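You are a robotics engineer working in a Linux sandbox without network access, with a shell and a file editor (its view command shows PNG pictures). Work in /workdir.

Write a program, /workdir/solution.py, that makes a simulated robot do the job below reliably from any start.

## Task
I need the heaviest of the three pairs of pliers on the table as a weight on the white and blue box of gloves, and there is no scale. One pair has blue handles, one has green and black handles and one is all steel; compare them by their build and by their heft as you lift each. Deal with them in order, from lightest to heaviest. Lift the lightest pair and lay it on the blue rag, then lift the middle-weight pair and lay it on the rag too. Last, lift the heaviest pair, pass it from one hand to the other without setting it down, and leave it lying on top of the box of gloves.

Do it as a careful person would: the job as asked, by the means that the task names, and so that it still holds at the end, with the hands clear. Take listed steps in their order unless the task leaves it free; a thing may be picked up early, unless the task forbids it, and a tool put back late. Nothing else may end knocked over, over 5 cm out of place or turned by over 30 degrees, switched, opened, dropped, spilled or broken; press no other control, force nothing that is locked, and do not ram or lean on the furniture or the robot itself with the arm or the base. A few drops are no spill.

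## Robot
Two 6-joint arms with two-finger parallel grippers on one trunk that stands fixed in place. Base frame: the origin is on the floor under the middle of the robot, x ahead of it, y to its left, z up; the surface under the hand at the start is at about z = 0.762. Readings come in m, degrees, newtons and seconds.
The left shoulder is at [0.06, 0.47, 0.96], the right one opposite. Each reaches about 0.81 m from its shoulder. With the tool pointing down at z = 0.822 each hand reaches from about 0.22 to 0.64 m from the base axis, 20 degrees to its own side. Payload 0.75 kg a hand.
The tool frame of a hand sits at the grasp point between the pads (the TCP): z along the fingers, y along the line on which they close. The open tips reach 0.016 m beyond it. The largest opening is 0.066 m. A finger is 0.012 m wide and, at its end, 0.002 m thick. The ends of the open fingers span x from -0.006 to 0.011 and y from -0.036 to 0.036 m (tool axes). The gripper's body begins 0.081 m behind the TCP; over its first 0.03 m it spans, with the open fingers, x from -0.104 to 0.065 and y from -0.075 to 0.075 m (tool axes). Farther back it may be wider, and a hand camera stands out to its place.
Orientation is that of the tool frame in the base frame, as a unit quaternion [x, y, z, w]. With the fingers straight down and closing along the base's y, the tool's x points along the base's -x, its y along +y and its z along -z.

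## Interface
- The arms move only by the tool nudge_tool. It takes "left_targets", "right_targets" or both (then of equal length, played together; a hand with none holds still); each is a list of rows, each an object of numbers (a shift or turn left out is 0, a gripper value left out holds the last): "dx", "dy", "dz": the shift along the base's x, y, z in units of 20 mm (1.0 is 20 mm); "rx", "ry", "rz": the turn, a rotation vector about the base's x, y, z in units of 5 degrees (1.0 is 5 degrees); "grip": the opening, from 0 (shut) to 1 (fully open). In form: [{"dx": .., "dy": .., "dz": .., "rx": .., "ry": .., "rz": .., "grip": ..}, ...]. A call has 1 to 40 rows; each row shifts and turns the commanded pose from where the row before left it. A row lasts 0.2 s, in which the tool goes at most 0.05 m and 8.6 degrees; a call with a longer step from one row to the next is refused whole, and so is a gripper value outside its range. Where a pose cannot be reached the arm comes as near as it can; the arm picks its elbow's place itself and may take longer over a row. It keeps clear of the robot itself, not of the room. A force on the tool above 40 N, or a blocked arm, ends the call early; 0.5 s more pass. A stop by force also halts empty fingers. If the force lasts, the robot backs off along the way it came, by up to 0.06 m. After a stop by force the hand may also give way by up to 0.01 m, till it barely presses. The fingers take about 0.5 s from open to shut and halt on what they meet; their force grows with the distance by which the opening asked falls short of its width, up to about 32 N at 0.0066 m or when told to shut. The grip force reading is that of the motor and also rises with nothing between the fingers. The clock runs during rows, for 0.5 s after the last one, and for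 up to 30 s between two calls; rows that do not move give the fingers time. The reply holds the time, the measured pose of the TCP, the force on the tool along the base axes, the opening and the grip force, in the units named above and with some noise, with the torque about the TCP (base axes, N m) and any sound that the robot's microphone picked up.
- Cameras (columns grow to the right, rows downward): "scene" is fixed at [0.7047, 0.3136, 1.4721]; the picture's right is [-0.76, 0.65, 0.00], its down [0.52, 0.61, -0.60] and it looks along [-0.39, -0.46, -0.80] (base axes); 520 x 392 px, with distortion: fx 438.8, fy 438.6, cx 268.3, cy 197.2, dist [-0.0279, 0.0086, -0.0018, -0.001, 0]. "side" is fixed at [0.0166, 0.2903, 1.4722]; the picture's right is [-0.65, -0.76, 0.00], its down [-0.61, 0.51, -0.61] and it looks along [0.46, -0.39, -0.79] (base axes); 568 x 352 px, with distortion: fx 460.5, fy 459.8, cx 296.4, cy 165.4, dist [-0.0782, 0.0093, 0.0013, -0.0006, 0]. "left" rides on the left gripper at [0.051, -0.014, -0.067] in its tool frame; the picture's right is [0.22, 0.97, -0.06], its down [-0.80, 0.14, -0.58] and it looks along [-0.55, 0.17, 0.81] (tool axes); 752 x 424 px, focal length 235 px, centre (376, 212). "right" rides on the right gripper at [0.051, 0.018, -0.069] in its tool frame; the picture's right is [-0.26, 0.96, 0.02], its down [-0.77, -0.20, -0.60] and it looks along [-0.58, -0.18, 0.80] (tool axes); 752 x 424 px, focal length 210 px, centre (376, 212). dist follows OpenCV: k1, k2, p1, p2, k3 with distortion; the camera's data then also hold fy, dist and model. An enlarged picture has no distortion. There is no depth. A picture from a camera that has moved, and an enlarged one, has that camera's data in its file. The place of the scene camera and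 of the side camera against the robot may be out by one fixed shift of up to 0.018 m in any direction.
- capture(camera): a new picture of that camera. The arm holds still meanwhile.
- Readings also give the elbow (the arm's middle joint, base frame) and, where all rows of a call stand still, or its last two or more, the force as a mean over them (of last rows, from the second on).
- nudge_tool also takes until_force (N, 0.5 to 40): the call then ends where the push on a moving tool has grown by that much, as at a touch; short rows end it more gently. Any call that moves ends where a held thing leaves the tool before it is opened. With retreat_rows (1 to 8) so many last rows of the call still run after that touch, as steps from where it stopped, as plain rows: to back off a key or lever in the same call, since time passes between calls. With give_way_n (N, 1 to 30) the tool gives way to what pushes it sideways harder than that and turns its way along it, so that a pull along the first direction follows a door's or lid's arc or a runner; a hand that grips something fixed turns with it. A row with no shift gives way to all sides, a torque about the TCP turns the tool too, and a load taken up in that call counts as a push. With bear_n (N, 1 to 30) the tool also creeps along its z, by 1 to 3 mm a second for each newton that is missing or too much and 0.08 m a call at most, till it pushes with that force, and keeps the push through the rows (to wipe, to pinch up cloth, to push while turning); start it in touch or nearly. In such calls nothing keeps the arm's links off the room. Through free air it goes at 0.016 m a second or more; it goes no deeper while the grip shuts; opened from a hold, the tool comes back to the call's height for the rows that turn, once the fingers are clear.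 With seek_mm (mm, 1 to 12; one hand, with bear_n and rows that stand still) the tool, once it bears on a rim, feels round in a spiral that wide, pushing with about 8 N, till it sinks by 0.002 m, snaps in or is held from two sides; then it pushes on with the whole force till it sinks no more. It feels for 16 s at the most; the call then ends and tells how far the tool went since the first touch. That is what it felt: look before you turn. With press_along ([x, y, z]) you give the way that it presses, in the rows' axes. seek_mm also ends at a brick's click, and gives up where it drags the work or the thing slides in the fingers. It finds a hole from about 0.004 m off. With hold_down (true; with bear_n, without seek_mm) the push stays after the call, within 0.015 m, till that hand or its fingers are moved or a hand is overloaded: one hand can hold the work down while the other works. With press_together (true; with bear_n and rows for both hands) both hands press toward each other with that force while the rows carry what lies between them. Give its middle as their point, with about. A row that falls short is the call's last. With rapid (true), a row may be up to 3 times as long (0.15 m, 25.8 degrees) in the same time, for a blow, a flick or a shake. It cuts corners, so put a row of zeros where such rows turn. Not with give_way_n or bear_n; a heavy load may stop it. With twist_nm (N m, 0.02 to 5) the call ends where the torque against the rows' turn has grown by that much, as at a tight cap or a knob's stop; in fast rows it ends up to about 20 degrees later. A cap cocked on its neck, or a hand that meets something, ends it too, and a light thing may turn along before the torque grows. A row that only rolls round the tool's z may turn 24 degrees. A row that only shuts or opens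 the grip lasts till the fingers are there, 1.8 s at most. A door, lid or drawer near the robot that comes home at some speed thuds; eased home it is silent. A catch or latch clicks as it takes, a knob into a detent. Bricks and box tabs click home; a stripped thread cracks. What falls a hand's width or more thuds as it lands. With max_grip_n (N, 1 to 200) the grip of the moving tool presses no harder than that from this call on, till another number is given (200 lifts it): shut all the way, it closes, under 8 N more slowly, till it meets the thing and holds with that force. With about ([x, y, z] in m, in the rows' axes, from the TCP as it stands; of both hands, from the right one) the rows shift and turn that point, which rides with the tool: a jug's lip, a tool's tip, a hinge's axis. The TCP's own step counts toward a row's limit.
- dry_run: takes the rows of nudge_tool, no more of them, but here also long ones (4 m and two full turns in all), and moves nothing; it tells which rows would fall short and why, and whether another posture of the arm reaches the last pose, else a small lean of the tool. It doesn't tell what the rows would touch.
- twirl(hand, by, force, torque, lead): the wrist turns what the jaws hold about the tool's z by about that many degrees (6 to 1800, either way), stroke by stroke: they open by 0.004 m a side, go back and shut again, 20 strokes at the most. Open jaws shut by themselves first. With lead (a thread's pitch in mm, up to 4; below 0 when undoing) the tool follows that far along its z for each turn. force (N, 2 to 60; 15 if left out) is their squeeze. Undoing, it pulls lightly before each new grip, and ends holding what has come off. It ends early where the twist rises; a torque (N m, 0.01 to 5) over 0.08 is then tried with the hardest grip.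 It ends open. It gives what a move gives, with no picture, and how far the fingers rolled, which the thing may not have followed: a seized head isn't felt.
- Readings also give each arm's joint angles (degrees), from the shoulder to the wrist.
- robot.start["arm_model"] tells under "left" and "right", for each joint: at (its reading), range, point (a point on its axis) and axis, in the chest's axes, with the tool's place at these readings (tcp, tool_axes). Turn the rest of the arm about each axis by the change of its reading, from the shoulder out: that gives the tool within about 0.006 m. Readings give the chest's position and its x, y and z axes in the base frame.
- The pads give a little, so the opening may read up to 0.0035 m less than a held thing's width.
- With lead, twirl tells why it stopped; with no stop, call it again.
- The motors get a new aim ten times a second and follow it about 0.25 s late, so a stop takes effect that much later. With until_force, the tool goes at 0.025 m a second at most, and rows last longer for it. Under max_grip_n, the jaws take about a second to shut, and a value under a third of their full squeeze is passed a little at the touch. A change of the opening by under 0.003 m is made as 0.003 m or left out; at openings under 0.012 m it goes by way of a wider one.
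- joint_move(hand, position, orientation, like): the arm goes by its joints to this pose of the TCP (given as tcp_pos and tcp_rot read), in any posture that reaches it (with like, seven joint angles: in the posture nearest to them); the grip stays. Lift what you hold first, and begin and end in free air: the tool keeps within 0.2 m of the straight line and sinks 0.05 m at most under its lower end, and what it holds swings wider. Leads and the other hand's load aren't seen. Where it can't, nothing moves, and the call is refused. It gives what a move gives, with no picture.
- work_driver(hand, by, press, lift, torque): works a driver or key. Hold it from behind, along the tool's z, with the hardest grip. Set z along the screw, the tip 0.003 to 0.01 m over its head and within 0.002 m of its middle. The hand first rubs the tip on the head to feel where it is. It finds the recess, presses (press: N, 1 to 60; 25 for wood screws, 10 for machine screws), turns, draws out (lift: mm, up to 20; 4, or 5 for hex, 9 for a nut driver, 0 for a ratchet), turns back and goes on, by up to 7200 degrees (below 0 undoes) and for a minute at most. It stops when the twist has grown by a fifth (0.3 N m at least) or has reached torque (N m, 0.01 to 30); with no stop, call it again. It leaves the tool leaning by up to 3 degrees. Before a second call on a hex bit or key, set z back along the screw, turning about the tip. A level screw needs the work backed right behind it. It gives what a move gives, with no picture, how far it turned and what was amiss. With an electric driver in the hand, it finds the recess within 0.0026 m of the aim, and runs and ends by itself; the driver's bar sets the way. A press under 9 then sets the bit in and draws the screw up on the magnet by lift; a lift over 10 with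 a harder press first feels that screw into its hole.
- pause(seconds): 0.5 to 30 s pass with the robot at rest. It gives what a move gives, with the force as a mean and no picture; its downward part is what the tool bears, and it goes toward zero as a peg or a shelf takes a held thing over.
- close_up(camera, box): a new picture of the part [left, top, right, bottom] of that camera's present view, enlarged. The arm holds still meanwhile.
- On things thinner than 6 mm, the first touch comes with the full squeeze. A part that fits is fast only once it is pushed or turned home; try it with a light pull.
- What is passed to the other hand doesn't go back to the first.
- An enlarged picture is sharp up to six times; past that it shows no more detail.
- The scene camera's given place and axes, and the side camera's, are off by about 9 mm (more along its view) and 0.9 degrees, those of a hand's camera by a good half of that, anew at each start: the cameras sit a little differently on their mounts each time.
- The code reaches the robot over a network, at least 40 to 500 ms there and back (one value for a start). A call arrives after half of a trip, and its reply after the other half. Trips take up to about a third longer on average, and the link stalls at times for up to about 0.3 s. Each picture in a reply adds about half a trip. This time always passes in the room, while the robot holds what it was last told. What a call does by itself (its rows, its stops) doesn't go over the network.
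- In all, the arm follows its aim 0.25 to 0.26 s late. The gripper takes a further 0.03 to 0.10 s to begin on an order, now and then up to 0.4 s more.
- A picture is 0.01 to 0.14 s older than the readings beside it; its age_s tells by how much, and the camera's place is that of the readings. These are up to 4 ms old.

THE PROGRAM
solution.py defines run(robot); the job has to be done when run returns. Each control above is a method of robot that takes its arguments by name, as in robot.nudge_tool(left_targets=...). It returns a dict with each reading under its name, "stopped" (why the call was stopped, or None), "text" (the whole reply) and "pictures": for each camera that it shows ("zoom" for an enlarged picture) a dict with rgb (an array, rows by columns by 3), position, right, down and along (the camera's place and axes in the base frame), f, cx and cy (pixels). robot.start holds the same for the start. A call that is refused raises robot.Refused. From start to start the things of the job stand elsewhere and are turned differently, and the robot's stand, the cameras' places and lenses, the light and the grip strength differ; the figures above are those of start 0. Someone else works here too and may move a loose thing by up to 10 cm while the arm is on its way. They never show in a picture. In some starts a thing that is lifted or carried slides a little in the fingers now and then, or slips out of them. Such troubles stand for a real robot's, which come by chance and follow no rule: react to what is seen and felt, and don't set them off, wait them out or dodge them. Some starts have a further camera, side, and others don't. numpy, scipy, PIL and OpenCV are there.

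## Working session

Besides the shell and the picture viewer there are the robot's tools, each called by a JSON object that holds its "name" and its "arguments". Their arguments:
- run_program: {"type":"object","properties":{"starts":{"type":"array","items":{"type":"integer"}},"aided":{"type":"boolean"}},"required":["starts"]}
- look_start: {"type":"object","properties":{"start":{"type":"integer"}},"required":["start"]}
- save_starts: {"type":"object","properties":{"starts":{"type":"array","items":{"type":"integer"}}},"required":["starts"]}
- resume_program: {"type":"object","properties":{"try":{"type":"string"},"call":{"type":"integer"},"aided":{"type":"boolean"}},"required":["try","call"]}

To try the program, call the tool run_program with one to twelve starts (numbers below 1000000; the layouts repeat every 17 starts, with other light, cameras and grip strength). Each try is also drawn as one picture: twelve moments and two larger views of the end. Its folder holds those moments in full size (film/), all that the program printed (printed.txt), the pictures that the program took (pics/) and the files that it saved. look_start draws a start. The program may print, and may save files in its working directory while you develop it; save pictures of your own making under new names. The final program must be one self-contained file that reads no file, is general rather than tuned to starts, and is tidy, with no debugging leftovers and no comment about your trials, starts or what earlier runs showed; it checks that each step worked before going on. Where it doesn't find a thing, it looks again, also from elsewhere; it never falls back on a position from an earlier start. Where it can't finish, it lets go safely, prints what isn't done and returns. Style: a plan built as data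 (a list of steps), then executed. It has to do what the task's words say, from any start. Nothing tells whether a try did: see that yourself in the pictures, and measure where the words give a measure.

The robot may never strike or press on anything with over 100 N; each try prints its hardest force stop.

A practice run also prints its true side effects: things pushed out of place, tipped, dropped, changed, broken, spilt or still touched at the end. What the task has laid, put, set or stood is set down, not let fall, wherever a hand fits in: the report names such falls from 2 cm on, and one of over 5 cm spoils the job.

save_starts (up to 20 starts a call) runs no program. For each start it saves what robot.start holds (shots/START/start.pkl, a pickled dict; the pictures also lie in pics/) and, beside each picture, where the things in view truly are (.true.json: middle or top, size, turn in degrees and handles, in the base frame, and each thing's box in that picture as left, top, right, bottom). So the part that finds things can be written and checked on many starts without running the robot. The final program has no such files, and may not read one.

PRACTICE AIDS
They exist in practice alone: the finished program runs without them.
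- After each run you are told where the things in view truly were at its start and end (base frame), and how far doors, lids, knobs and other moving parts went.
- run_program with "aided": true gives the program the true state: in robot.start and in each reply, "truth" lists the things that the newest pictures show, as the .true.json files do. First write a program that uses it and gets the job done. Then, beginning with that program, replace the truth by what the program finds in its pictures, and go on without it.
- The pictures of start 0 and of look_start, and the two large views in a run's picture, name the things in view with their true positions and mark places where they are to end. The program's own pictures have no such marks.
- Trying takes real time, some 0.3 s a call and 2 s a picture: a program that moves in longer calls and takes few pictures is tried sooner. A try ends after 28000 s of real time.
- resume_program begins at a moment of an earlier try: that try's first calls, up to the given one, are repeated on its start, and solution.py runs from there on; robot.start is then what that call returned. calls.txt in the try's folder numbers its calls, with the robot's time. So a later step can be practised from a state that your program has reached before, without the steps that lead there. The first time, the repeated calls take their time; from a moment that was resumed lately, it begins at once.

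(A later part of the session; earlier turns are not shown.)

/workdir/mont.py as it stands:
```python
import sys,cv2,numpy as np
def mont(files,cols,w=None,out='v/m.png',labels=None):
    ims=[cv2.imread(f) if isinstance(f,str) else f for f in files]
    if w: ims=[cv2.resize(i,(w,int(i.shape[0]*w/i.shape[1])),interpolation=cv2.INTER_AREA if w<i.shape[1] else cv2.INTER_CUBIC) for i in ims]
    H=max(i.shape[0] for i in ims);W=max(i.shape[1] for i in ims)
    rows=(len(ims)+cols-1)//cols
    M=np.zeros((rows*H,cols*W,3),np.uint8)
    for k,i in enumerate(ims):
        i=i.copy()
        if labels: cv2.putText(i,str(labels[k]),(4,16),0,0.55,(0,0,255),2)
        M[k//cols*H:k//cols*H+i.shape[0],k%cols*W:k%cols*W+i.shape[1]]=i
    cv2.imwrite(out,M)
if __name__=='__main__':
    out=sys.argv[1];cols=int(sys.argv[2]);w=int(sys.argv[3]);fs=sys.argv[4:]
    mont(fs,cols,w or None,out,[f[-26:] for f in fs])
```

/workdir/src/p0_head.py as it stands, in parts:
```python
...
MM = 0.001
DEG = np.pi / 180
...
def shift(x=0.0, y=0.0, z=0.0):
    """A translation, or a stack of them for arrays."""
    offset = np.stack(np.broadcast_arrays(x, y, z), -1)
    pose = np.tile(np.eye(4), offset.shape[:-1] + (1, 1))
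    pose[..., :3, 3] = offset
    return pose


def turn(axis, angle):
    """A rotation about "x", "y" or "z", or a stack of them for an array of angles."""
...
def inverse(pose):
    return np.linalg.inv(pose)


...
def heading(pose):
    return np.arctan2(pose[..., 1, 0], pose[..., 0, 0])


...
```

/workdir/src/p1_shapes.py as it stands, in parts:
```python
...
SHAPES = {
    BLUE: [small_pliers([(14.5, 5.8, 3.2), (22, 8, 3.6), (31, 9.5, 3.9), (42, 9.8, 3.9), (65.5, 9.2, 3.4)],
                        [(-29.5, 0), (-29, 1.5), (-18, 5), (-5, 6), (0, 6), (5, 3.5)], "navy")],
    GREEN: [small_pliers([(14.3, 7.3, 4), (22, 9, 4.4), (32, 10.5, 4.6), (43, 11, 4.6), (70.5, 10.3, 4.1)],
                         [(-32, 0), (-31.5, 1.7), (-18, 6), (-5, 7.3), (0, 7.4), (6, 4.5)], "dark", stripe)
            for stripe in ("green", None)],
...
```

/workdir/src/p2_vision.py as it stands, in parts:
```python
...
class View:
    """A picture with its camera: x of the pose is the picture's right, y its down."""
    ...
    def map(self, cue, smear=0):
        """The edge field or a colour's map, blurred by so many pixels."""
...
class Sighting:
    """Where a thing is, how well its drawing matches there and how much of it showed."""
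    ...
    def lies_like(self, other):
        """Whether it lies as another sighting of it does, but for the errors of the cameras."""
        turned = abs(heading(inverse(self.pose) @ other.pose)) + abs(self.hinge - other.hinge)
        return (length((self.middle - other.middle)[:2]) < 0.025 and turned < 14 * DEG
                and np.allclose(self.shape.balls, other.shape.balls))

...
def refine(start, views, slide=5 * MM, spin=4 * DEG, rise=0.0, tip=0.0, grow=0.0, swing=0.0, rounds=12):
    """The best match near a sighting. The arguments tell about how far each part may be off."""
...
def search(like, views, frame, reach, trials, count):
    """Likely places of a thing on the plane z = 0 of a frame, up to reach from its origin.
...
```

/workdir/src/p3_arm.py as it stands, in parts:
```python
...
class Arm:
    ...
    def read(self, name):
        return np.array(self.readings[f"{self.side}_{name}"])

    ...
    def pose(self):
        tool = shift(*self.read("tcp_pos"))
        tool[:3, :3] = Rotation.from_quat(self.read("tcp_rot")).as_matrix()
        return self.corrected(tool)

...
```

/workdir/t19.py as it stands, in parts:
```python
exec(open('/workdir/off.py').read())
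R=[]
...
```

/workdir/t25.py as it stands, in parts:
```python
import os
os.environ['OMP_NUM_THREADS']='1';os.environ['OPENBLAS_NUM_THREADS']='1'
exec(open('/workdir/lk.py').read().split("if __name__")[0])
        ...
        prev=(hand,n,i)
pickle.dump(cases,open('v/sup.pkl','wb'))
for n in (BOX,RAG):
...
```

View /workdir/v/m.png

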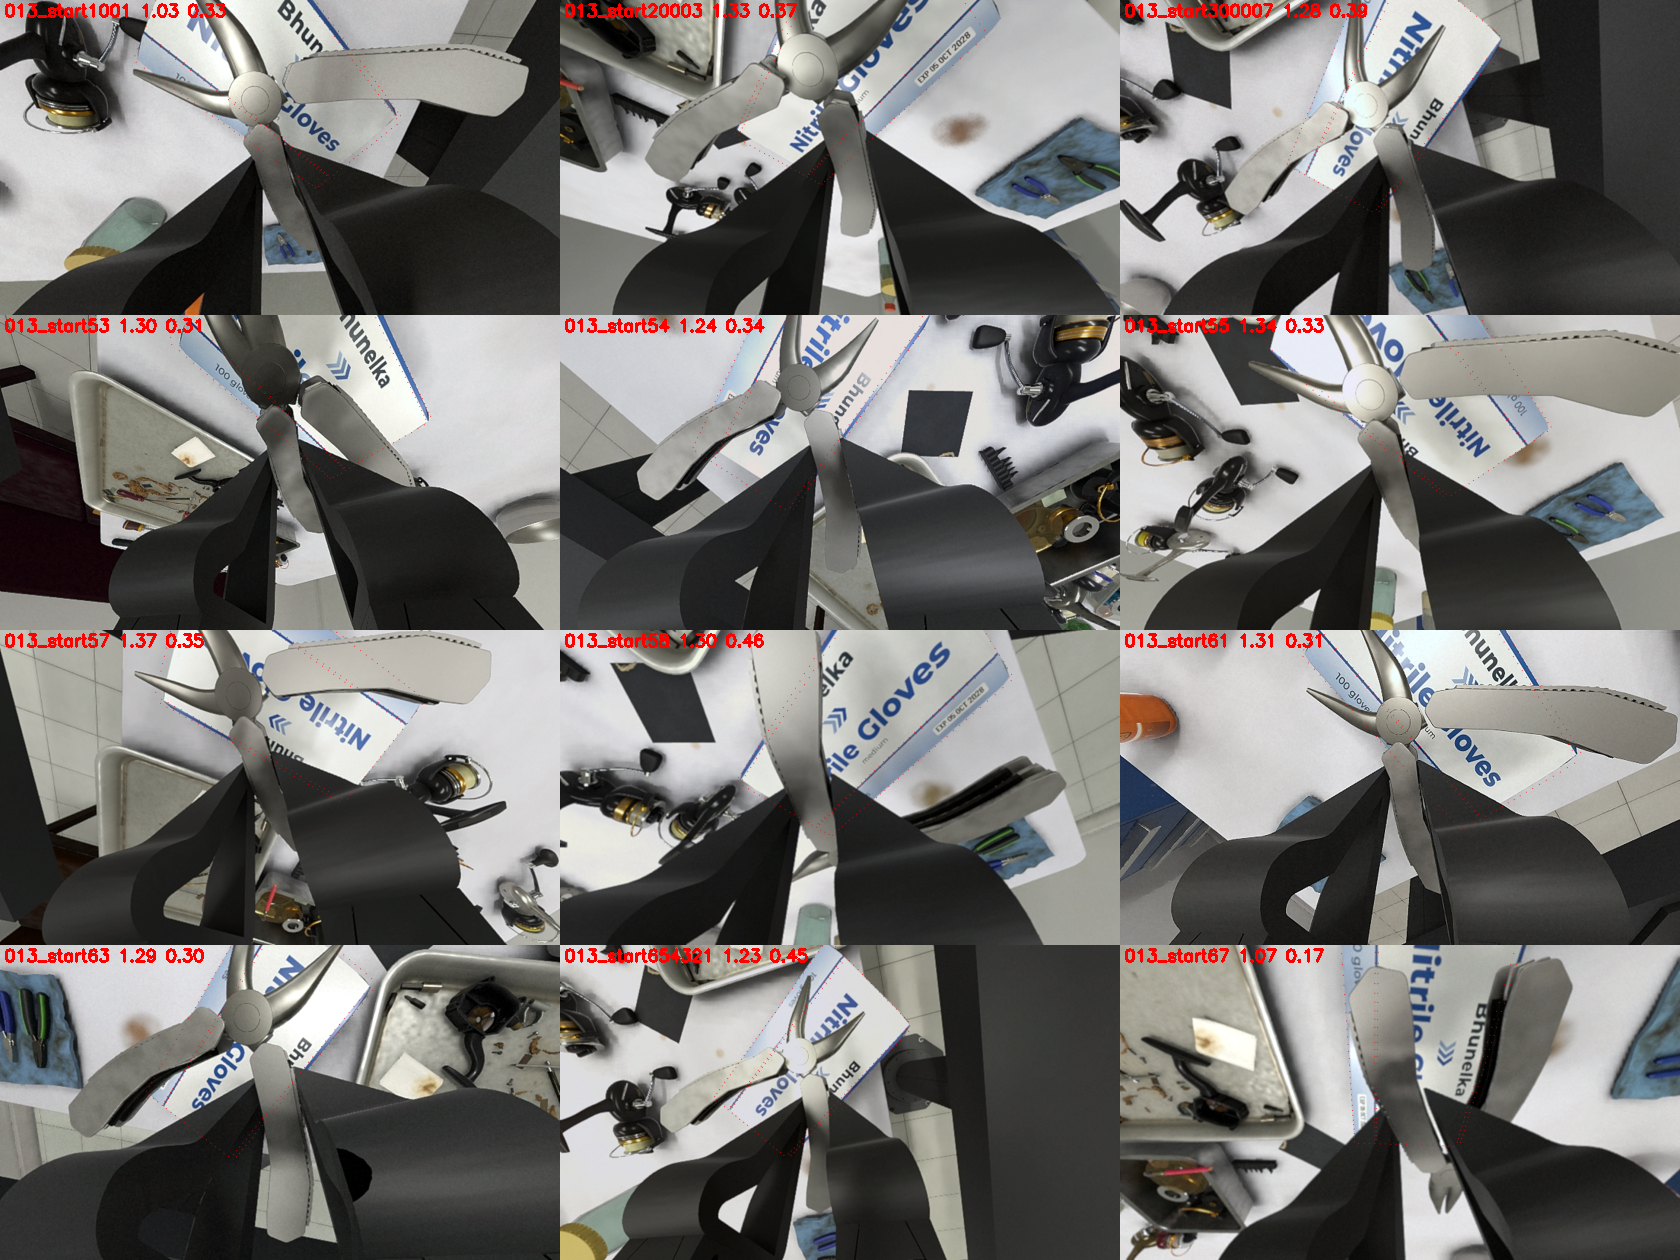

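```bash
cd /workdir && cat > t26.py <<'E'
import os
os.environ['OMP_NUM_THREADS']='1';os.environ['OPENBLAS_NUM_THREADS']='1'
exec(open('/workdir/off.py').read())
cv2.setNumThreads(1);_p=print;print=lambda *a,**k:None
cases=pickle.load(open('v/sup.pkl','rb'))
def cands(like, view):
    trials = [(way, 0.0) for way in np.arange(-30, 31, 5) * DEG]
    guesses = [like] + [guess for z in (-10 * MM, 0, 10 * MM) for guess in search(like, [view], like.pose @ shift(z=z), 0.12, trials, 2)]
    return [refine(guess, [view], slide=6*MM, rise=2.5 * MM, rounds=16) for guess in guesses]
def one(k):
    c=cases[k];v=View.__new__(View);v.image=c[4]/np.float32(160);v.lens,v.pose=c[5:7];v.maps={}
    v.clear=np.unpackbits(c[7])[:c[4].size//3].reshape(c[4].shape[:2]).astype('f4')
    true=Sighting(SHAPES[c[3]][0],*c[-1]);rng=np.random.default_rng(k);out=[]
    for r in (0.008,0.017,0.04,0.055,0.07,0.085,0.1):
        a=rng.uniform(0,6.28);like=replace(true,pose=true.pose@shift(r*np.cos(a),r*np.sin(a),rng.normal(0,.006))@turn('z',rng.normal(0,3 if r<.03 else 8)*DEG))
        rel=lambda s:(*(inverse(true.pose)@s.pose)[:3,3]/MM,heading(inverse(true.pose)@s.pose)/DEG,s.match,s.shown,s.lies_like(like))
        out.append((k,c[3],r,rel(like),[rel(s) for s in cands(like,v)]))
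    return out
from multiprocessing import Pool
t=time.time()
with Pool(2) as p: R=sum(p.map(one,[k for k,c in enumerate(cases) if c[2]=='hover']),[])
pickle.dump(R,open('v/supres.pkl','wb'));_p(len(R),time.time()-t)
E
python3 t26.py; cat > t27.py <<'E'
import pickle,numpy as np,collections
np.set_printoptions(precision=2,suppress=True,linewidth=200)
R=pickle.load(open('v/supres.pkl','rb'))
for pw in (0.5,0.25,0.1):
  C=collections.Counter()
  for k,n,r,like,cs in R:
    cs=np.array(cs);b=cs[np.argmax(cs[:,4]*cs[:,5]**pw)]
    ok=np.hypot(*b[:2])<15 and abs(b[3])<10
    res='none' if b[4]<.66 else ('right' if ok else 'wrong')+(' unmoved' if b[6] else ' moved')
    C[n[:4],r>.03,res]+=1
    if pw==0.25 and (res=='wrong unmoved' or r<.03 and res!='right unmoved'): print(k,n,res,np.array(like[:4]),b,cs[0])
  print(pw,sorted(C.items()))
E
python3 t27.py
```

```text
371 120.03918051719666
0.5 [(('blue', False, 'right moved'), 64), (('blue', False, 'wrong moved'), 8), (('blue', True, 'right moved'), 161), (('blue', True, 'wrong moved'), 19), (('box ', False, 'right moved'), 31), (('box ', False, 'wrong moved'), 3), (('box ', True, 'none'), 10), (('box ', True, 'right moved'), 59), (('box ', True, 'wrong moved'), 16)]
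0 blue rag right moved [-5.23 -6.06 -0.79  1.92] [ 0.03 -0.84  0.06 -0.29  1.16  0.39  0.  ] [ 0.03 -0.84  0.06 -0.29  1.16  0.39  0.  ]
0 blue rag right moved [16.91  1.76 -3.21  1.08] [ 0.03 -0.82  0.02 -0.27  1.16  0.39  0.  ] [ 0.04 -0.78  0.06 -0.27  1.16  0.39  0.  ]
3 blue rag right moved [  6.87   4.1  -15.33   1.25] [ 0.   -0.02 -0.04  0.01  1.07  0.4   0.  ] [-0.21  0.72 -0.65 -0.41  1.07  0.4   0.  ]
3 blue rag right moved [-14.8   -8.36  -2.72  -0.65] [ 0.01 -0.01  0.   -0.01  1.07  0.4   0.  ] [-0.01 -0.03  0.04  0.    1.07  0.4   0.  ]
6 box of gloves right moved [-7.77 -1.89 10.66 -7.66] [-8.26 -0.2   1.41 -0.42  0.97  0.32  0.  ] [-8.26 -0.2   1.41 -0.42  0.97  0.32  0.  ]
6 box of gloves right moved [-11.97  12.07  -7.6   -0.41] [-6.59 -0.04 -2.91  0.57  1.02  0.33  0.  ] [-6.59 -0.04 -2.91  0.57  1.02  0.33  0.  ]
9 blue rag right moved [ 5.47 -5.84  1.46 -4.97] [-0.12 -0.79 -0.59 -0.12  1.21  0.45  0.  ] [ 0.03 -0.08  0.07  0.05  1.21  0.44  0.  ]
9 blue rag right moved [  2.88 -16.75   6.86  -1.36] [-0.09 -0.79 -0.47 -0.16  1.21  0.45  0.  ] [ 0.02 -0.22  0.15  0.12  1.21  0.44  0.  ]
12 blue rag right moved [-0.04  8.    6.28  2.22] [ 0.01 -0.05 -0.08 -0.02  1.1   0.48  0.  ] [-0.01  0.13  0.3   0.01  1.1   0.48  0.  ]
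12 blue rag right moved [ 7.32 15.35  9.71 -3.62] [-0.01  0.05  0.05  0.02  1.1   0.48  0.  ] [-0.    0.18  0.41  0.02  1.1   0.48  0.  ]
15 box of gloves right moved [-2.83 -7.48  4.7  -4.29] [ 7.41 -0.69 -1.96 -0.08  1.55  0.36  0.  ] [ 8.66 -0.23 -0.6   0.02  1.53  0.35  0.  ]
15 box of gloves right moved [16.33  4.72  2.36 -1.57] [ 8.62 -0.27 -0.68  0.01  1.53  0.35  0.  ] [17.75  0.15  0.28  0.01  1.52  0.32  0.  ]
18 blue rag right moved [-6.45  4.74 -6.78  2.02] [-0.01  0.01  0.02  0.01  1.13  0.68  0.  ] [-0.26  0.25 -0.58 -0.2   1.13  0.67  0.  ]
18 blue rag right moved [14.76  8.44 12.08  2.77] [-0.01  0.01  0.01  0.01  1.13  0.68  0.  ] [-0.02 -0.13  0.6   0.08  1.13  0.68  0.  ]
21 blue rag right moved [ 1.53 -7.85  9.06 -5.36] [ 0.43 -2.28 -0.03  1.1   1.07  0.5   0.  ] [-0.03  0.33  1.02  0.88  1.07  0.47  0.  ]
21 blue rag right moved [14.41  9.02 -0.28 -2.4 ] [ 0.39 -2.02  0.25  2.79  1.07  0.49  0.  ] [ 0.03  0.06 -0.04 -0.03  1.07  0.49  0.  ]
24 box of gloves right moved [-3.86  7.01  2.06 -3.49] [-0.02  0.01  0.01 -0.01  1.28  0.39  0.  ] [ 0.01  0.01  0.04 -0.    1.28  0.39  0.  ]
24 box of gloves right moved [-16.99  -0.66  -2.04  -0.68] [-0.01  0.   -0.   -0.01  1.28  0.39  0.  ] [-0.01  0.   -0.   -0.01  1.28  0.39  0.  ]
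27 blue rag right moved [-2.6  -7.57  4.66  2.89] [-0.01  0.08 -0.1  -0.02  1.12  0.44  0.  ] [-0.02 -0.03  0.1   0.03  1.12  0.44  0.  ]
27 blue rag right moved [-7.57 15.22  5.2  -0.5 ] [-0.01  0.1  -0.11 -0.04  1.12  0.44  0.  ] [ 0.    0.09  0.09 -0.07  1.12  0.44  0.  ]
30 blue rag right moved [ 0.72  7.97  4.46 -2.91] [-2.16 -2.63 -3.09 -0.03  1.03  0.47  0.  ] [0.01 0.15 0.09 0.01 1.04 0.47 0.  ]
30 blue rag right moved [-14.22  -9.32  -1.72   7.09] [-0.01  0.24  0.14 -0.    1.04  0.47  0.  ] [-0.4  -2.69 -0.64  0.41  1.03  0.46  0.  ]
33 box of gloves right moved [-7.5   2.78 -3.38  1.77] [ 0.01 -0.02 -0.21  0.02  1.29  0.31  0.  ] [ 0.01 -0.02 -0.21  0.02  1.29  0.31  0.  ]
33 box of gloves right moved [-0.44 16.99 -9.43  3.  ] [ 10.22   4.15 -12.3   -0.52   1.29   0.27   0.  ] [ 10.22   4.15 -12.3   -0.52   1.29   0.27   0.  ]
36 blue rag right moved [ 3.38  7.25 -1.73 -0.79] [-0.01 -0.01 -0.03 -0.    1.14  0.46  0.  ] [-0.01  0.02 -0.02  0.01  1.14  0.46  0.  ]
36 blue rag right moved [-13.95   9.72   6.71   0.4 ] [-0.14 -0.48 -0.46 -0.15  1.14  0.46  0.  ] [-0.04  0.12  0.26  0.04  1.14  0.45  0.  ]
39 blue rag wrong moved [-8.   -0.07  1.77  0.55] [ 0.17 23.96 -0.24 -0.38  1.07  0.36  0.  ] [-0.04 -0.02  0.1   0.01  1.05  0.37  0.  ]
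39 blue rag wrong moved [-5.88 15.95 -7.02  1.03] [ 0.17 23.97 -0.23 -0.38  1.07  0.36  0.  ] [ 0.18 23.91 -0.38 -0.37  1.07  0.36  0.  ]
42 box of gloves right moved [ 1.18 -7.91 -6.24  2.25] [-14.49   0.17   0.37   0.22   1.33   0.32   0.  ] [-8.59 -0.03 -0.19  0.04  1.29  0.33  0.  ]
42 box of gloves right moved [ -5.56 -16.07 -11.71  -3.91] [-14.3    0.03  -0.08   0.04   1.33   0.32   0.  ] [-14.34   0.04  -0.03   0.08   1.33   0.32   0.  ]
45 blue rag right moved [-7.18 -3.53 -3.74  0.41] [ 0.15 -1.18 -0.23  1.04  1.13  0.35  0.  ] [ 0.15 -1.16 -0.25  1.03  1.13  0.35  0.  ]
45 blue rag right moved [  6.39 -15.76  -0.89   0.79] [ 0.15 -1.2  -0.19  1.04  1.13  0.35  0.  ] [ 0.15 -1.19 -0.2   1.05  1.13  0.35  0.  ]
48 blue rag right moved [-6.08  5.2   8.1   0.58] [ 0.   -0.01 -0.03 -0.01  1.05  0.28  0.  ] [-0.02  0.02  0.18  0.    1.04  0.28  0.  ]
48 blue rag right moved [ -5.84 -15.96   0.97  -3.06] [ 0.01 -0.01  0.02 -0.01  1.05  0.28  0.  ] [ 0.   -0.04  0.02 -0.03  1.05  0.28  0.  ]
51 box of gloves right moved [ 7.47 -2.85 -3.73  0.24] [ 0.02 -0.01 -0.08  0.01  1.34  0.33  0.  ] [-0.1   0.01 -0.12  0.03  1.34  0.33  0.  ]
51 box of gloves right moved [ 2.92 16.75 -1.94 -3.3 ] [-0.02 -0.   -0.01 -0.    1.34  0.33  0.  ] [-0.02 -0.01  0.01  0.    1.34  0.33  0.  ]
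54 blue rag right moved [ 1.38  7.88 -1.18  3.74] [-0.11  1.5   0.36  0.56  1.13  0.51  0.  ] [ 0.04  2.13 -0.22  0.38  1.14  0.5   0.  ]
54 blue rag right moved [-15.04  -7.92  -3.1    3.89] [-0.1   1.56  0.27  0.54  1.13  0.51  0.  ] [-0.01 -0.01 -0.02  0.01  1.13  0.51  0.  ]
57 blue rag right moved [-3.23 -7.32  2.76  4.67] [ 0.03 -0.01  0.08  0.02  1.08  0.44  0.  ] [-0.12 -1.26 -0.59 -0.36  1.08  0.43  0.  ]
57 blue rag right moved [-9.12 14.35  0.95  1.1 ] [ 0.    0.02 -0.   -0.    1.08  0.44  0.  ] [0.01 0.03 0.   0.01 1.08 0.44 0.  ]
60 box of gloves right moved [-3.59  7.15 -2.17  2.43] [ 0.01  0.02  0.05 -0.01  1.37  0.35  0.  ] [-0.03 -0.02 -0.05  0.    1.37  0.35  0.  ]
60 box of gloves right moved [16.97 -1.07 -7.66  3.22] [-2.53 -0.42 -4.25  0.88  1.37  0.36  0.  ] [-2.53 -0.42 -4.25  0.88  1.37  0.36  0.  ]
63 blue rag right moved [-7.44 -2.94 13.94 -4.98] [ 0.03  0.01  0.03 -0.05  1.14  0.31  0.  ] [-0.06  0.12  0.23 -0.14  1.14  0.31  0.  ]
63 blue rag right moved [-16.99  -0.54   7.4    3.21] [ 0.04 -0.01 -0.02 -0.03  1.14  0.31  0.  ] [-17.89   0.23   1.12   1.51   1.03   0.37   0.  ]
66 blue rag right moved [ 7.09 -3.71 -3.24 -1.48] [ 7.72 -0.15 -0.43 -0.81  1.01  0.27  0.  ] [ 7.72 -0.15 -0.43 -0.81  1.01  0.27  0.  ]
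66 blue rag wrong moved [-12.1  -11.94   5.34  -3.98] [-35.31   0.38  -0.72  -0.78   0.93   0.34   0.  ] [ 0.32  0.03 -0.06 -0.04  0.97  0.28  0.  ]
69 box of gloves wrong moved [-7.01 -3.86  2.03  7.99] [43.5  -4.32 -8.29  0.51  1.38  0.41  0.  ] [ 1.41 -2.06 -3.54  0.28  1.34  0.46  0.  ]
69 box of gloves wrong moved [ -1.66 -16.92  -9.57   3.13] [51.78 -3.71 -7.21  0.43  1.4   0.4   0.  ] [ 1.52 -2.15 -3.82  0.28  1.34  0.46  0.  ]
72 blue rag right moved [ 4.18 -6.82 -0.17  1.76] [-0.01 -0.02  0.02  0.02  1.13  0.45  0.  ] [-0.01 -0.02  0.02  0.02  1.13  0.45  0.  ]
72 blue rag right moved [12.81 11.18 -8.38 -2.87] [ 0.01  0.01 -0.05 -0.01  1.13  0.45  0.  ] [ 0.01  0.01 -0.05 -0.01  1.13  0.45  0.  ]
75 blue rag right moved [1.83 7.79 2.38 1.22] [0.01 0.   0.04 0.   1.05 0.51 0.  ] [0.01 0.   0.04 0.   1.05 0.51 0.  ]
75 blue rag right moved [ -6.85 -15.56   3.06   0.07] [ 0.03  0.04 -0.1   0.02  1.05  0.51  0.  ] [-0.01 -0.01  0.08 -0.01  1.05  0.51  0.  ]
78 box of gloves right moved [-6.98  3.91  2.37 -1.14] [-7.63  0.23  2.    0.01  1.33  0.3   0.  ] [-7.63  0.23  2.    0.01  1.33  0.3   0.  ]
78 box of gloves right moved [  8.81 -14.54   4.26  -1.03] [-7.63  0.24  2.02  0.02  1.33  0.3   0.  ] [ 0.89  0.26  1.94 -0.    1.27  0.31  0.  ]
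81 blue rag right moved [-7.32  3.23  4.65 -2.16] [-0.06 -0.    0.06  0.02  1.1   0.47  0.  ] [-0.06 -0.    0.06  0.02  1.1   0.47  0.  ]
81 blue rag right moved [-13.09 -10.85   7.38   0.13] [ 0.04  0.   -0.03 -0.01  1.1   0.47  0.  ] [-0.11 -0.02  0.14  0.03  1.1   0.46  0.  ]
84 blue rag right moved [-0.92 -7.95 -2.18 -7.1 ] [ 5.74  3.15 -8.63 -2.93  1.03  0.37  0.  ] [ 0.5   0.96 -1.16 -0.69  1.    0.38  0.  ]
84 blue rag right moved [ 2.41 16.83 -7.26 -0.51] [ 5.63  3.14 -8.38 -2.93  1.03  0.37  0.  ] [ 5.58  3.07 -8.23 -2.91  1.03  0.37  0.  ]
87 box of gloves right moved [-7.23 -3.43 -0.78  1.45] [ 0.01 -0.01 -0.03 -0.01  1.29  0.3   0.  ] [ 0.01 -0.01 -0.03 -0.01  1.29  0.3   0.  ]
87 box of gloves right moved [-16.87   2.07  -4.03  -1.78] [ 0.   -0.01 -0.05 -0.01  1.29  0.3   0.  ] [ 0.01 -0.01 -0.05 -0.01  1.29  0.3   0.  ]
90 blue rag right moved [-5.55  5.76 -2.87 -0.33] [-0.01 -0.   -0.07 -0.01  0.81  0.38  0.  ] [-0.02  0.04 -0.07 -0.01  0.81  0.38  0.  ]
90 blue rag right moved [-14.8    8.36  -1.88   0.02] [-0.01  0.02 -0.07 -0.01  0.81  0.38  0.  ] [ 0.01 -0.01 -0.04 -0.    0.81  0.38  0.  ]
93 blue rag right moved [ 7.96 -0.75 -4.87  3.54] [ 0.07 -0.01 -0.05 -0.01  0.85  0.37  0.  ] [ 0.07 -0.01 -0.05 -0.01  0.85  0.37  0.  ]
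93 blue rag wrong moved [-15.58   6.79   3.47  -2.19] [-22.63   0.11   1.25   1.22   0.84   0.39   0.  ] [-16.17   0.26   0.7   -1.15   0.85   0.38   0.  ]
96 box of gloves right moved [-1.06 -7.93  8.6  -2.46] [-0.01 -0.02 -0.02 -0.01  1.23  0.45  0.  ] [0.82 0.15 2.26 0.58 1.2  0.45 0.  ]
96 box of gloves right moved [-16.96   1.12  -2.49   4.96] [-0.01 -0.01 -0.01 -0.01  1.23  0.45  0.  ] [-0.01 -0.01 -0.02 -0.01  1.23  0.45  0.  ]
99 blue rag right moved [-7.99 -0.29 -2.79  0.15] [-0.02 -0.   -0.09 -0.01  1.1   0.6   0.  ] [-0.02 -0.   -0.09 -0.01  1.1   0.6   0.  ]
99 blue rag right moved [ 16.73  -3.01 -10.54   5.05] [ 0.01 -0.02 -0.   -0.    1.1   0.6   0.  ] [ 0.    0.03 -0.35 -0.07  1.1   0.6   0.  ]
102 blue rag right moved [ 4.29  6.75 12.99  2.87] [-0.51  1.35  1.22 -1.48  1.1   0.62  0.  ] [-0.58  1.34  1.47 -1.51  1.1   0.62  0.  ]
102 blue rag right moved [-4.96 16.26 -3.56  2.58] [ 0.09  0.07 -0.23 -0.02  1.1   0.64  0.  ] [ 0.09  0.07 -0.23 -0.02  1.1   0.64  0.  ]
105 box of gloves right moved [-5.18 -6.1   7.5   5.96] [-0.07  1.2   4.03  0.5   0.98  0.15  0.  ] [-0.07  1.2   4.03  0.5   0.98  0.15  0.  ]
105 box of gloves right moved [-16.99  -0.69  -1.43   3.19] [-9.14  0.49 -0.67  0.6   1.11  0.17  0.  ] [-9.14  0.49 -0.67  0.6   1.11  0.17  0.  ]
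107 blue rag right moved [ -4.77  -6.42 -11.33  -0.13] [-8.03 -0.73  1.31  0.22  1.11  0.51  0.  ] [ 1.58  0.53 -1.24 -0.05  1.1   0.47  0.  ]
107 blue rag right moved [ -1.66 -16.92  -9.02   1.8 ] [-8.09 -0.76  1.38  0.24  1.11  0.51  0.  ] [ 1.5   0.52 -1.21 -0.05  1.1   0.47  0.  ]
110 blue rag right moved [ 7.24 -3.41  0.82  3.72] [-0.01  0.03  0.02  0.01  1.08  0.51  0.  ] [-0.01  0.03  0.02  0.01  1.08  0.51  0.  ]
110 blue rag right moved [-17.    -0.21  -7.91  -0.03] [0.01 0.05 0.05 0.02 1.08 0.51 0.  ] [-0.09 -0.05 -0.24 -0.    1.08  0.51  0.  ]
113 box of gloves wrong moved [ 7.23  3.43  3.17 -0.18] [25.53 -0.01 -0.07  0.01  1.42  0.39  0.  ] [25.52 -0.01  0.06  0.02  1.42  0.39  0.  ]
113 box of gloves right moved [-13.09 -10.85   5.93   7.36] [-0.06 -0.03  0.17  0.01  1.34  0.4   0.  ] [-0.06 -0.03  0.17  0.01  1.34  0.4   0.  ]
116 blue rag right moved [3.75 7.06 0.19 2.9 ] [-0.02  0.06 -0.03 -0.01  1.05  0.69  0.  ] [-0.02  0.06 -0.03 -0.01  1.05  0.69  0.  ]
116 blue rag right moved [16.18 -5.22 -0.63  3.95] [-0.07  0.12 -0.2   0.    1.05  0.69  0.  ] [ 0.32 -0.17  0.48  0.01  1.05  0.69  0.  ]
117 blue rag right moved [ 5.64 -5.67  5.44 -4.06] [-0.05 -0.17  0.38 -0.14  1.05  0.61  0.  ] [-0.05 -0.17  0.38 -0.14  1.05  0.61  0.  ]
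117 blue rag right moved [-10.86  13.08  -1.4   -1.55] [0.03 0.66 0.14 0.14 1.05 0.62 0.  ] [0.03 0.66 0.14 0.14 1.05 0.62 0.  ]
120 blue rag right moved [ 4.84 -6.37  5.57  0.1 ] [-0.05 -0.03 -0.13  0.02  0.98  0.58  0.  ] [ 1.6   1.86  2.64 -0.11  0.98  0.57  0.  ]
120 blue rag right moved [ -9.67 -13.98  10.53  -2.85] [-0.01  0.    0.03  0.    0.98  0.58  0.  ] [ 1.63  1.81  2.78 -0.09  0.98  0.57  0.  ]
123 box of gloves right moved [-3.31 -7.28 -2.21  3.86] [ 0.01  0.03 -0.   -0.02  1.33  0.41  0.  ] [ 0.   -0.02 -0.01  0.01  1.33  0.41  0.  ]
123 box of gloves right moved [ 6.82 15.57  5.52  1.73] [ 0.   -0.02  0.05  0.01  1.33  0.41  0.  ] [ 4.66 -0.05  0.13  0.09  1.29  0.42  0.  ]
126 blue rag right moved [7.99 0.31 0.69 6.97] [-0.02 -0.01  0.01 -0.01  1.12  0.47  0.  ] [ 0.01 -0.02 -0.02  0.01  1.12  0.47  0.  ]
126 blue rag right moved [12.17 11.87 -8.11  1.74] [-0.02 -0.01  0.03 -0.01  1.12  0.47  0.  ] [ 0.18 -0.11 -0.19 -0.01  1.12  0.47  0.  ]
129 blue rag right moved [ -5.97   5.32 -10.3   -1.  ] [ 0.    0.   -0.02  0.01  1.05  0.51  0.  ] [-0.63  0.   -0.94 -0.54  1.04  0.51  0.  ]
129 blue rag right moved [ 13.24 -10.66   3.59  -1.15] [0.1  0.02 0.19 0.06 1.05 0.51 0.  ] [0.1  0.   0.19 0.05 1.05 0.51 0.  ]
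132 box of gloves right moved [ 5.    6.24  1.34 -5.  ] [ 0.03  0.   -0.   -0.02  1.45  0.35  0.  ] [ 0.01 -0.   -0.01 -0.01  1.45  0.35  0.  ]
132 box of gloves right moved [ 12.53 -11.49   6.77  -3.82] [ 0.02 -0.02 -0.05 -0.02  1.45  0.35  0.  ] [13.14 -0.03 -0.03 -0.01  1.34  0.37  0.  ]
135 blue rag right moved [-7.64 -2.37  2.19 -0.52] [ 5.83 -0.52 -3.58 -2.92  1.14  0.4   0.  ] [ 5.83 -0.52 -3.58 -2.92  1.14  0.4   0.  ]
135 blue rag right moved [16.94 -1.43 16.29 -2.85] [ 5.65 -0.48 -3.36 -2.86  1.14  0.4   0.  ] [11.36  1.74  5.23  2.83  1.04  0.35  0.  ]
138 blue rag right moved [-7.18 -3.53 -3.84 -4.1 ] [ 0.01 -0.11 -0.06  0.01  1.25  0.28  0.  ] [ 0.01 -0.11 -0.06  0.01  1.25  0.28  0.  ]
138 blue rag right moved [15.72 -6.46 -8.04  2.73] [ 0.02 -0.1  -0.1  -0.01  1.25  0.28  0.  ] [ 0.02 -0.1  -0.1  -0.01  1.25  0.28  0.  ]
141 blue rag right moved [-0.71 -7.97 10.66 -0.07] [ 0.01 -0.    0.03  0.    1.03  0.43  0.  ] [ 1.82 -1.08  2.45 -1.57  1.02  0.42  0.  ]
141 blue rag right moved [ 7.14 15.43 -3.31 -2.03] [-0.02 -0.03 -0.08  0.01  1.03  0.43  0.  ] [-0.02 -0.03 -0.08  0.01  1.03  0.43  0.  ]
144 box of gloves wrong moved [ 2.1  -7.72 -3.71 -0.65] [17.32  0.05  0.24  0.1   1.08  0.28  0.  ] [17.32  0.05  0.24  0.1   1.08  0.28  0.  ]
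144 box of gloves wrong moved [14.23  9.3   1.02  0.85] [77.83  0.68 -1.44  0.62  1.12  0.25  0.  ] [17.2  -0.01  0.57  0.03  1.08  0.28  0.  ]
146 blue rag right moved [ 2.48 -7.61 -0.3  -1.12] [ 0.   -0.01 -0.01 -0.01  1.22  0.33  0.  ] [ 0.   -0.01 -0.01 -0.01  1.22  0.33  0.  ]
146 blue rag right moved [-9.04 14.4   4.09 -1.32] [-0.01 -0.01  0.03 -0.02  1.22  0.33  0.  ] [ 0.01  0.05  0.03 -0.06  1.21  0.33  0.  ]
149 blue rag right moved [ 6.96  3.94 -0.53 -2.19] [  2.42 -14.33  -3.38  -0.86   1.05   0.38   0.  ] [  2.42 -14.33  -3.38  -0.86   1.05   0.38   0.  ]
149 blue rag right moved [ -1.27 -16.95  -2.82  -3.  ] [  2.42 -14.35  -3.39  -0.86   1.05   0.38   0.  ] [  2.42 -14.35  -3.39  -0.86   1.05   0.38   0.  ]
152 box of gloves right moved [ 1.58  7.84 -0.29 -2.35] [ 0.01  0.01  0.02 -0.01  1.47  0.42  0.  ] [ 0.01  0.01  0.02 -0.01  1.47  0.42  0.  ]
152 box of gloves right moved [-16.51  -4.05  -3.78   1.24] [0.01 0.   0.04 0.   1.47 0.42 0.  ] [-0.01 -0.    0.01  0.    1.47  0.42  0.  ]
0.25 [(('blue', False, 'right moved'), 68), (('blue', False, 'wrong moved'), 4), (('blue', True, 'right moved'), 163), (('blue', True, 'wrong moved'), 17), (('box ', False, 'right moved'), 29), (('box ', False, 'wrong moved'), 5), (('box ', True, 'none'), 10), (('box ', True, 'right moved'), 56), (('box ', True, 'wrong moved'), 19)]
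0.1 [(('blue', False, 'right moved'), 69), (('blue', False, 'wrong moved'), 3), (('blue', True, 'right moved'), 161), (('blue', True, 'wrong moved'), 19), (('box ', False, 'right moved'), 26), (('box ', False, 'wrong moved'), 8), (('box ', True, 'none'), 10), (('box ', True, 'right moved'), 53), (('box ', True, 'wrong moved'), 22)]
```

```bash
cd /workdir && cat > t27.py <<'E'
import pickle,numpy as np,collections
np.set_printoptions(precision=2,suppress=True,linewidth=200)
R=pickle.load(open('v/supres.pkl','rb'))
for pw,pen,cap,th in ((0.25,.002,60,.78),(0.25,.003,40,.78),(0.25,.003,60,.78),(0.15,.002,50,.78),(0.15,.003,50,.78),(0.25,.003,50,.66)):
  C=collections.Counter();bad=[]
  for k,n,r,like,cs in R:
    cs=np.array(cs);like=np.array(like);d=np.linalg.norm(cs[:,:3]-like[:3],axis=1)
    b=cs[np.argmax(cs[:,4]*cs[:,5]**pw-pen*np.minimum(d,cap))]
    ok=np.hypot(*b[:2])<20 and abs(b[3])<10
    un=np.hypot(*(b-like)[:2])<25 and abs(b[3]-like[3])<14
    res='none' if b[4]<th or b[5]<.12 else ('ok' if ok else 'WRONG')+('-un' if un else '-mv')
    C[n[:3],int(r>.03),res]+=1
    if res=='WRONG-un': bad.append((n[:3],*np.round(b[[0,1,2]]).astype(int).tolist(),round(float(b[4]),2)))
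  print(pw,pen,cap,th,' '.join('%s%d:%s=%d'%(*k,v) for k,v in sorted(C.items())))
print(bad)
E
python3 t27.py
```

```text
0.25 0.002 60 0.78 blu0:WRONG-un=1 blu0:ok-un=71 blu1:WRONG-mv=13 blu1:WRONG-un=4 blu1:ok-mv=163 box0:WRONG-un=1 box0:ok-un=33 box1:WRONG-mv=10 box1:WRONG-un=5 box1:none=14 box1:ok-mv=56
0.25 0.003 40 0.78 blu0:WRONG-un=1 blu0:ok-un=71 blu1:WRONG-mv=12 blu1:WRONG-un=5 blu1:ok-mv=163 box0:ok-un=34 box1:WRONG-mv=10 box1:WRONG-un=5 box1:none=14 box1:ok-mv=56
0.25 0.003 60 0.78 blu0:WRONG-un=1 blu0:ok-un=71 blu1:WRONG-mv=13 blu1:WRONG-un=6 blu1:none=1 blu1:ok-mv=160 box0:ok-un=34 box1:WRONG-mv=10 box1:WRONG-un=6 box1:none=14 box1:ok-mv=55
0.15 0.002 50 0.78 blu0:WRONG-un=1 blu0:ok-un=71 blu1:WRONG-mv=12 blu1:WRONG-un=3 blu1:ok-mv=165 box0:WRONG-un=1 box0:ok-un=33 box1:WRONG-mv=13 box1:WRONG-un=6 box1:none=14 box1:ok-mv=52
0.15 0.003 50 0.78 blu0:WRONG-un=1 blu0:ok-un=71 blu1:WRONG-mv=12 blu1:WRONG-un=5 blu1:ok-mv=163 box0:ok-un=34 box1:WRONG-mv=12 box1:WRONG-un=6 box1:none=14 box1:ok-mv=53
0.25 0.003 50 0.66 blu0:WRONG-un=1 blu0:ok-un=71 blu1:WRONG-mv=12 blu1:WRONG-un=5 blu1:ok-mv=163 box0:ok-un=34 box1:WRONG-mv=13 box1:WRONG-un=6 box1:none=10 box1:ok-mv=56
[('box', -50, 0, 0, 1.08), ('blu', 0, 24, 0, 1.07), ('blu', 0, 24, 0, 1.07), ('blu', 44, 2, 2, 1.06), ('blu', 36, 2, 3, 0.91), ('box', 59, -2, -4, 1.38), ('box', 68, 0, 0, 1.32), ('blu', 30, -2, 2, 0.8), ('box', -62, 0, -1, 0.98), ('box', -46, 0, 0, 1.29), ('blu', 0, -29, 0, 1.16), ('box', 35, 0, 1, 1.18)]
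```

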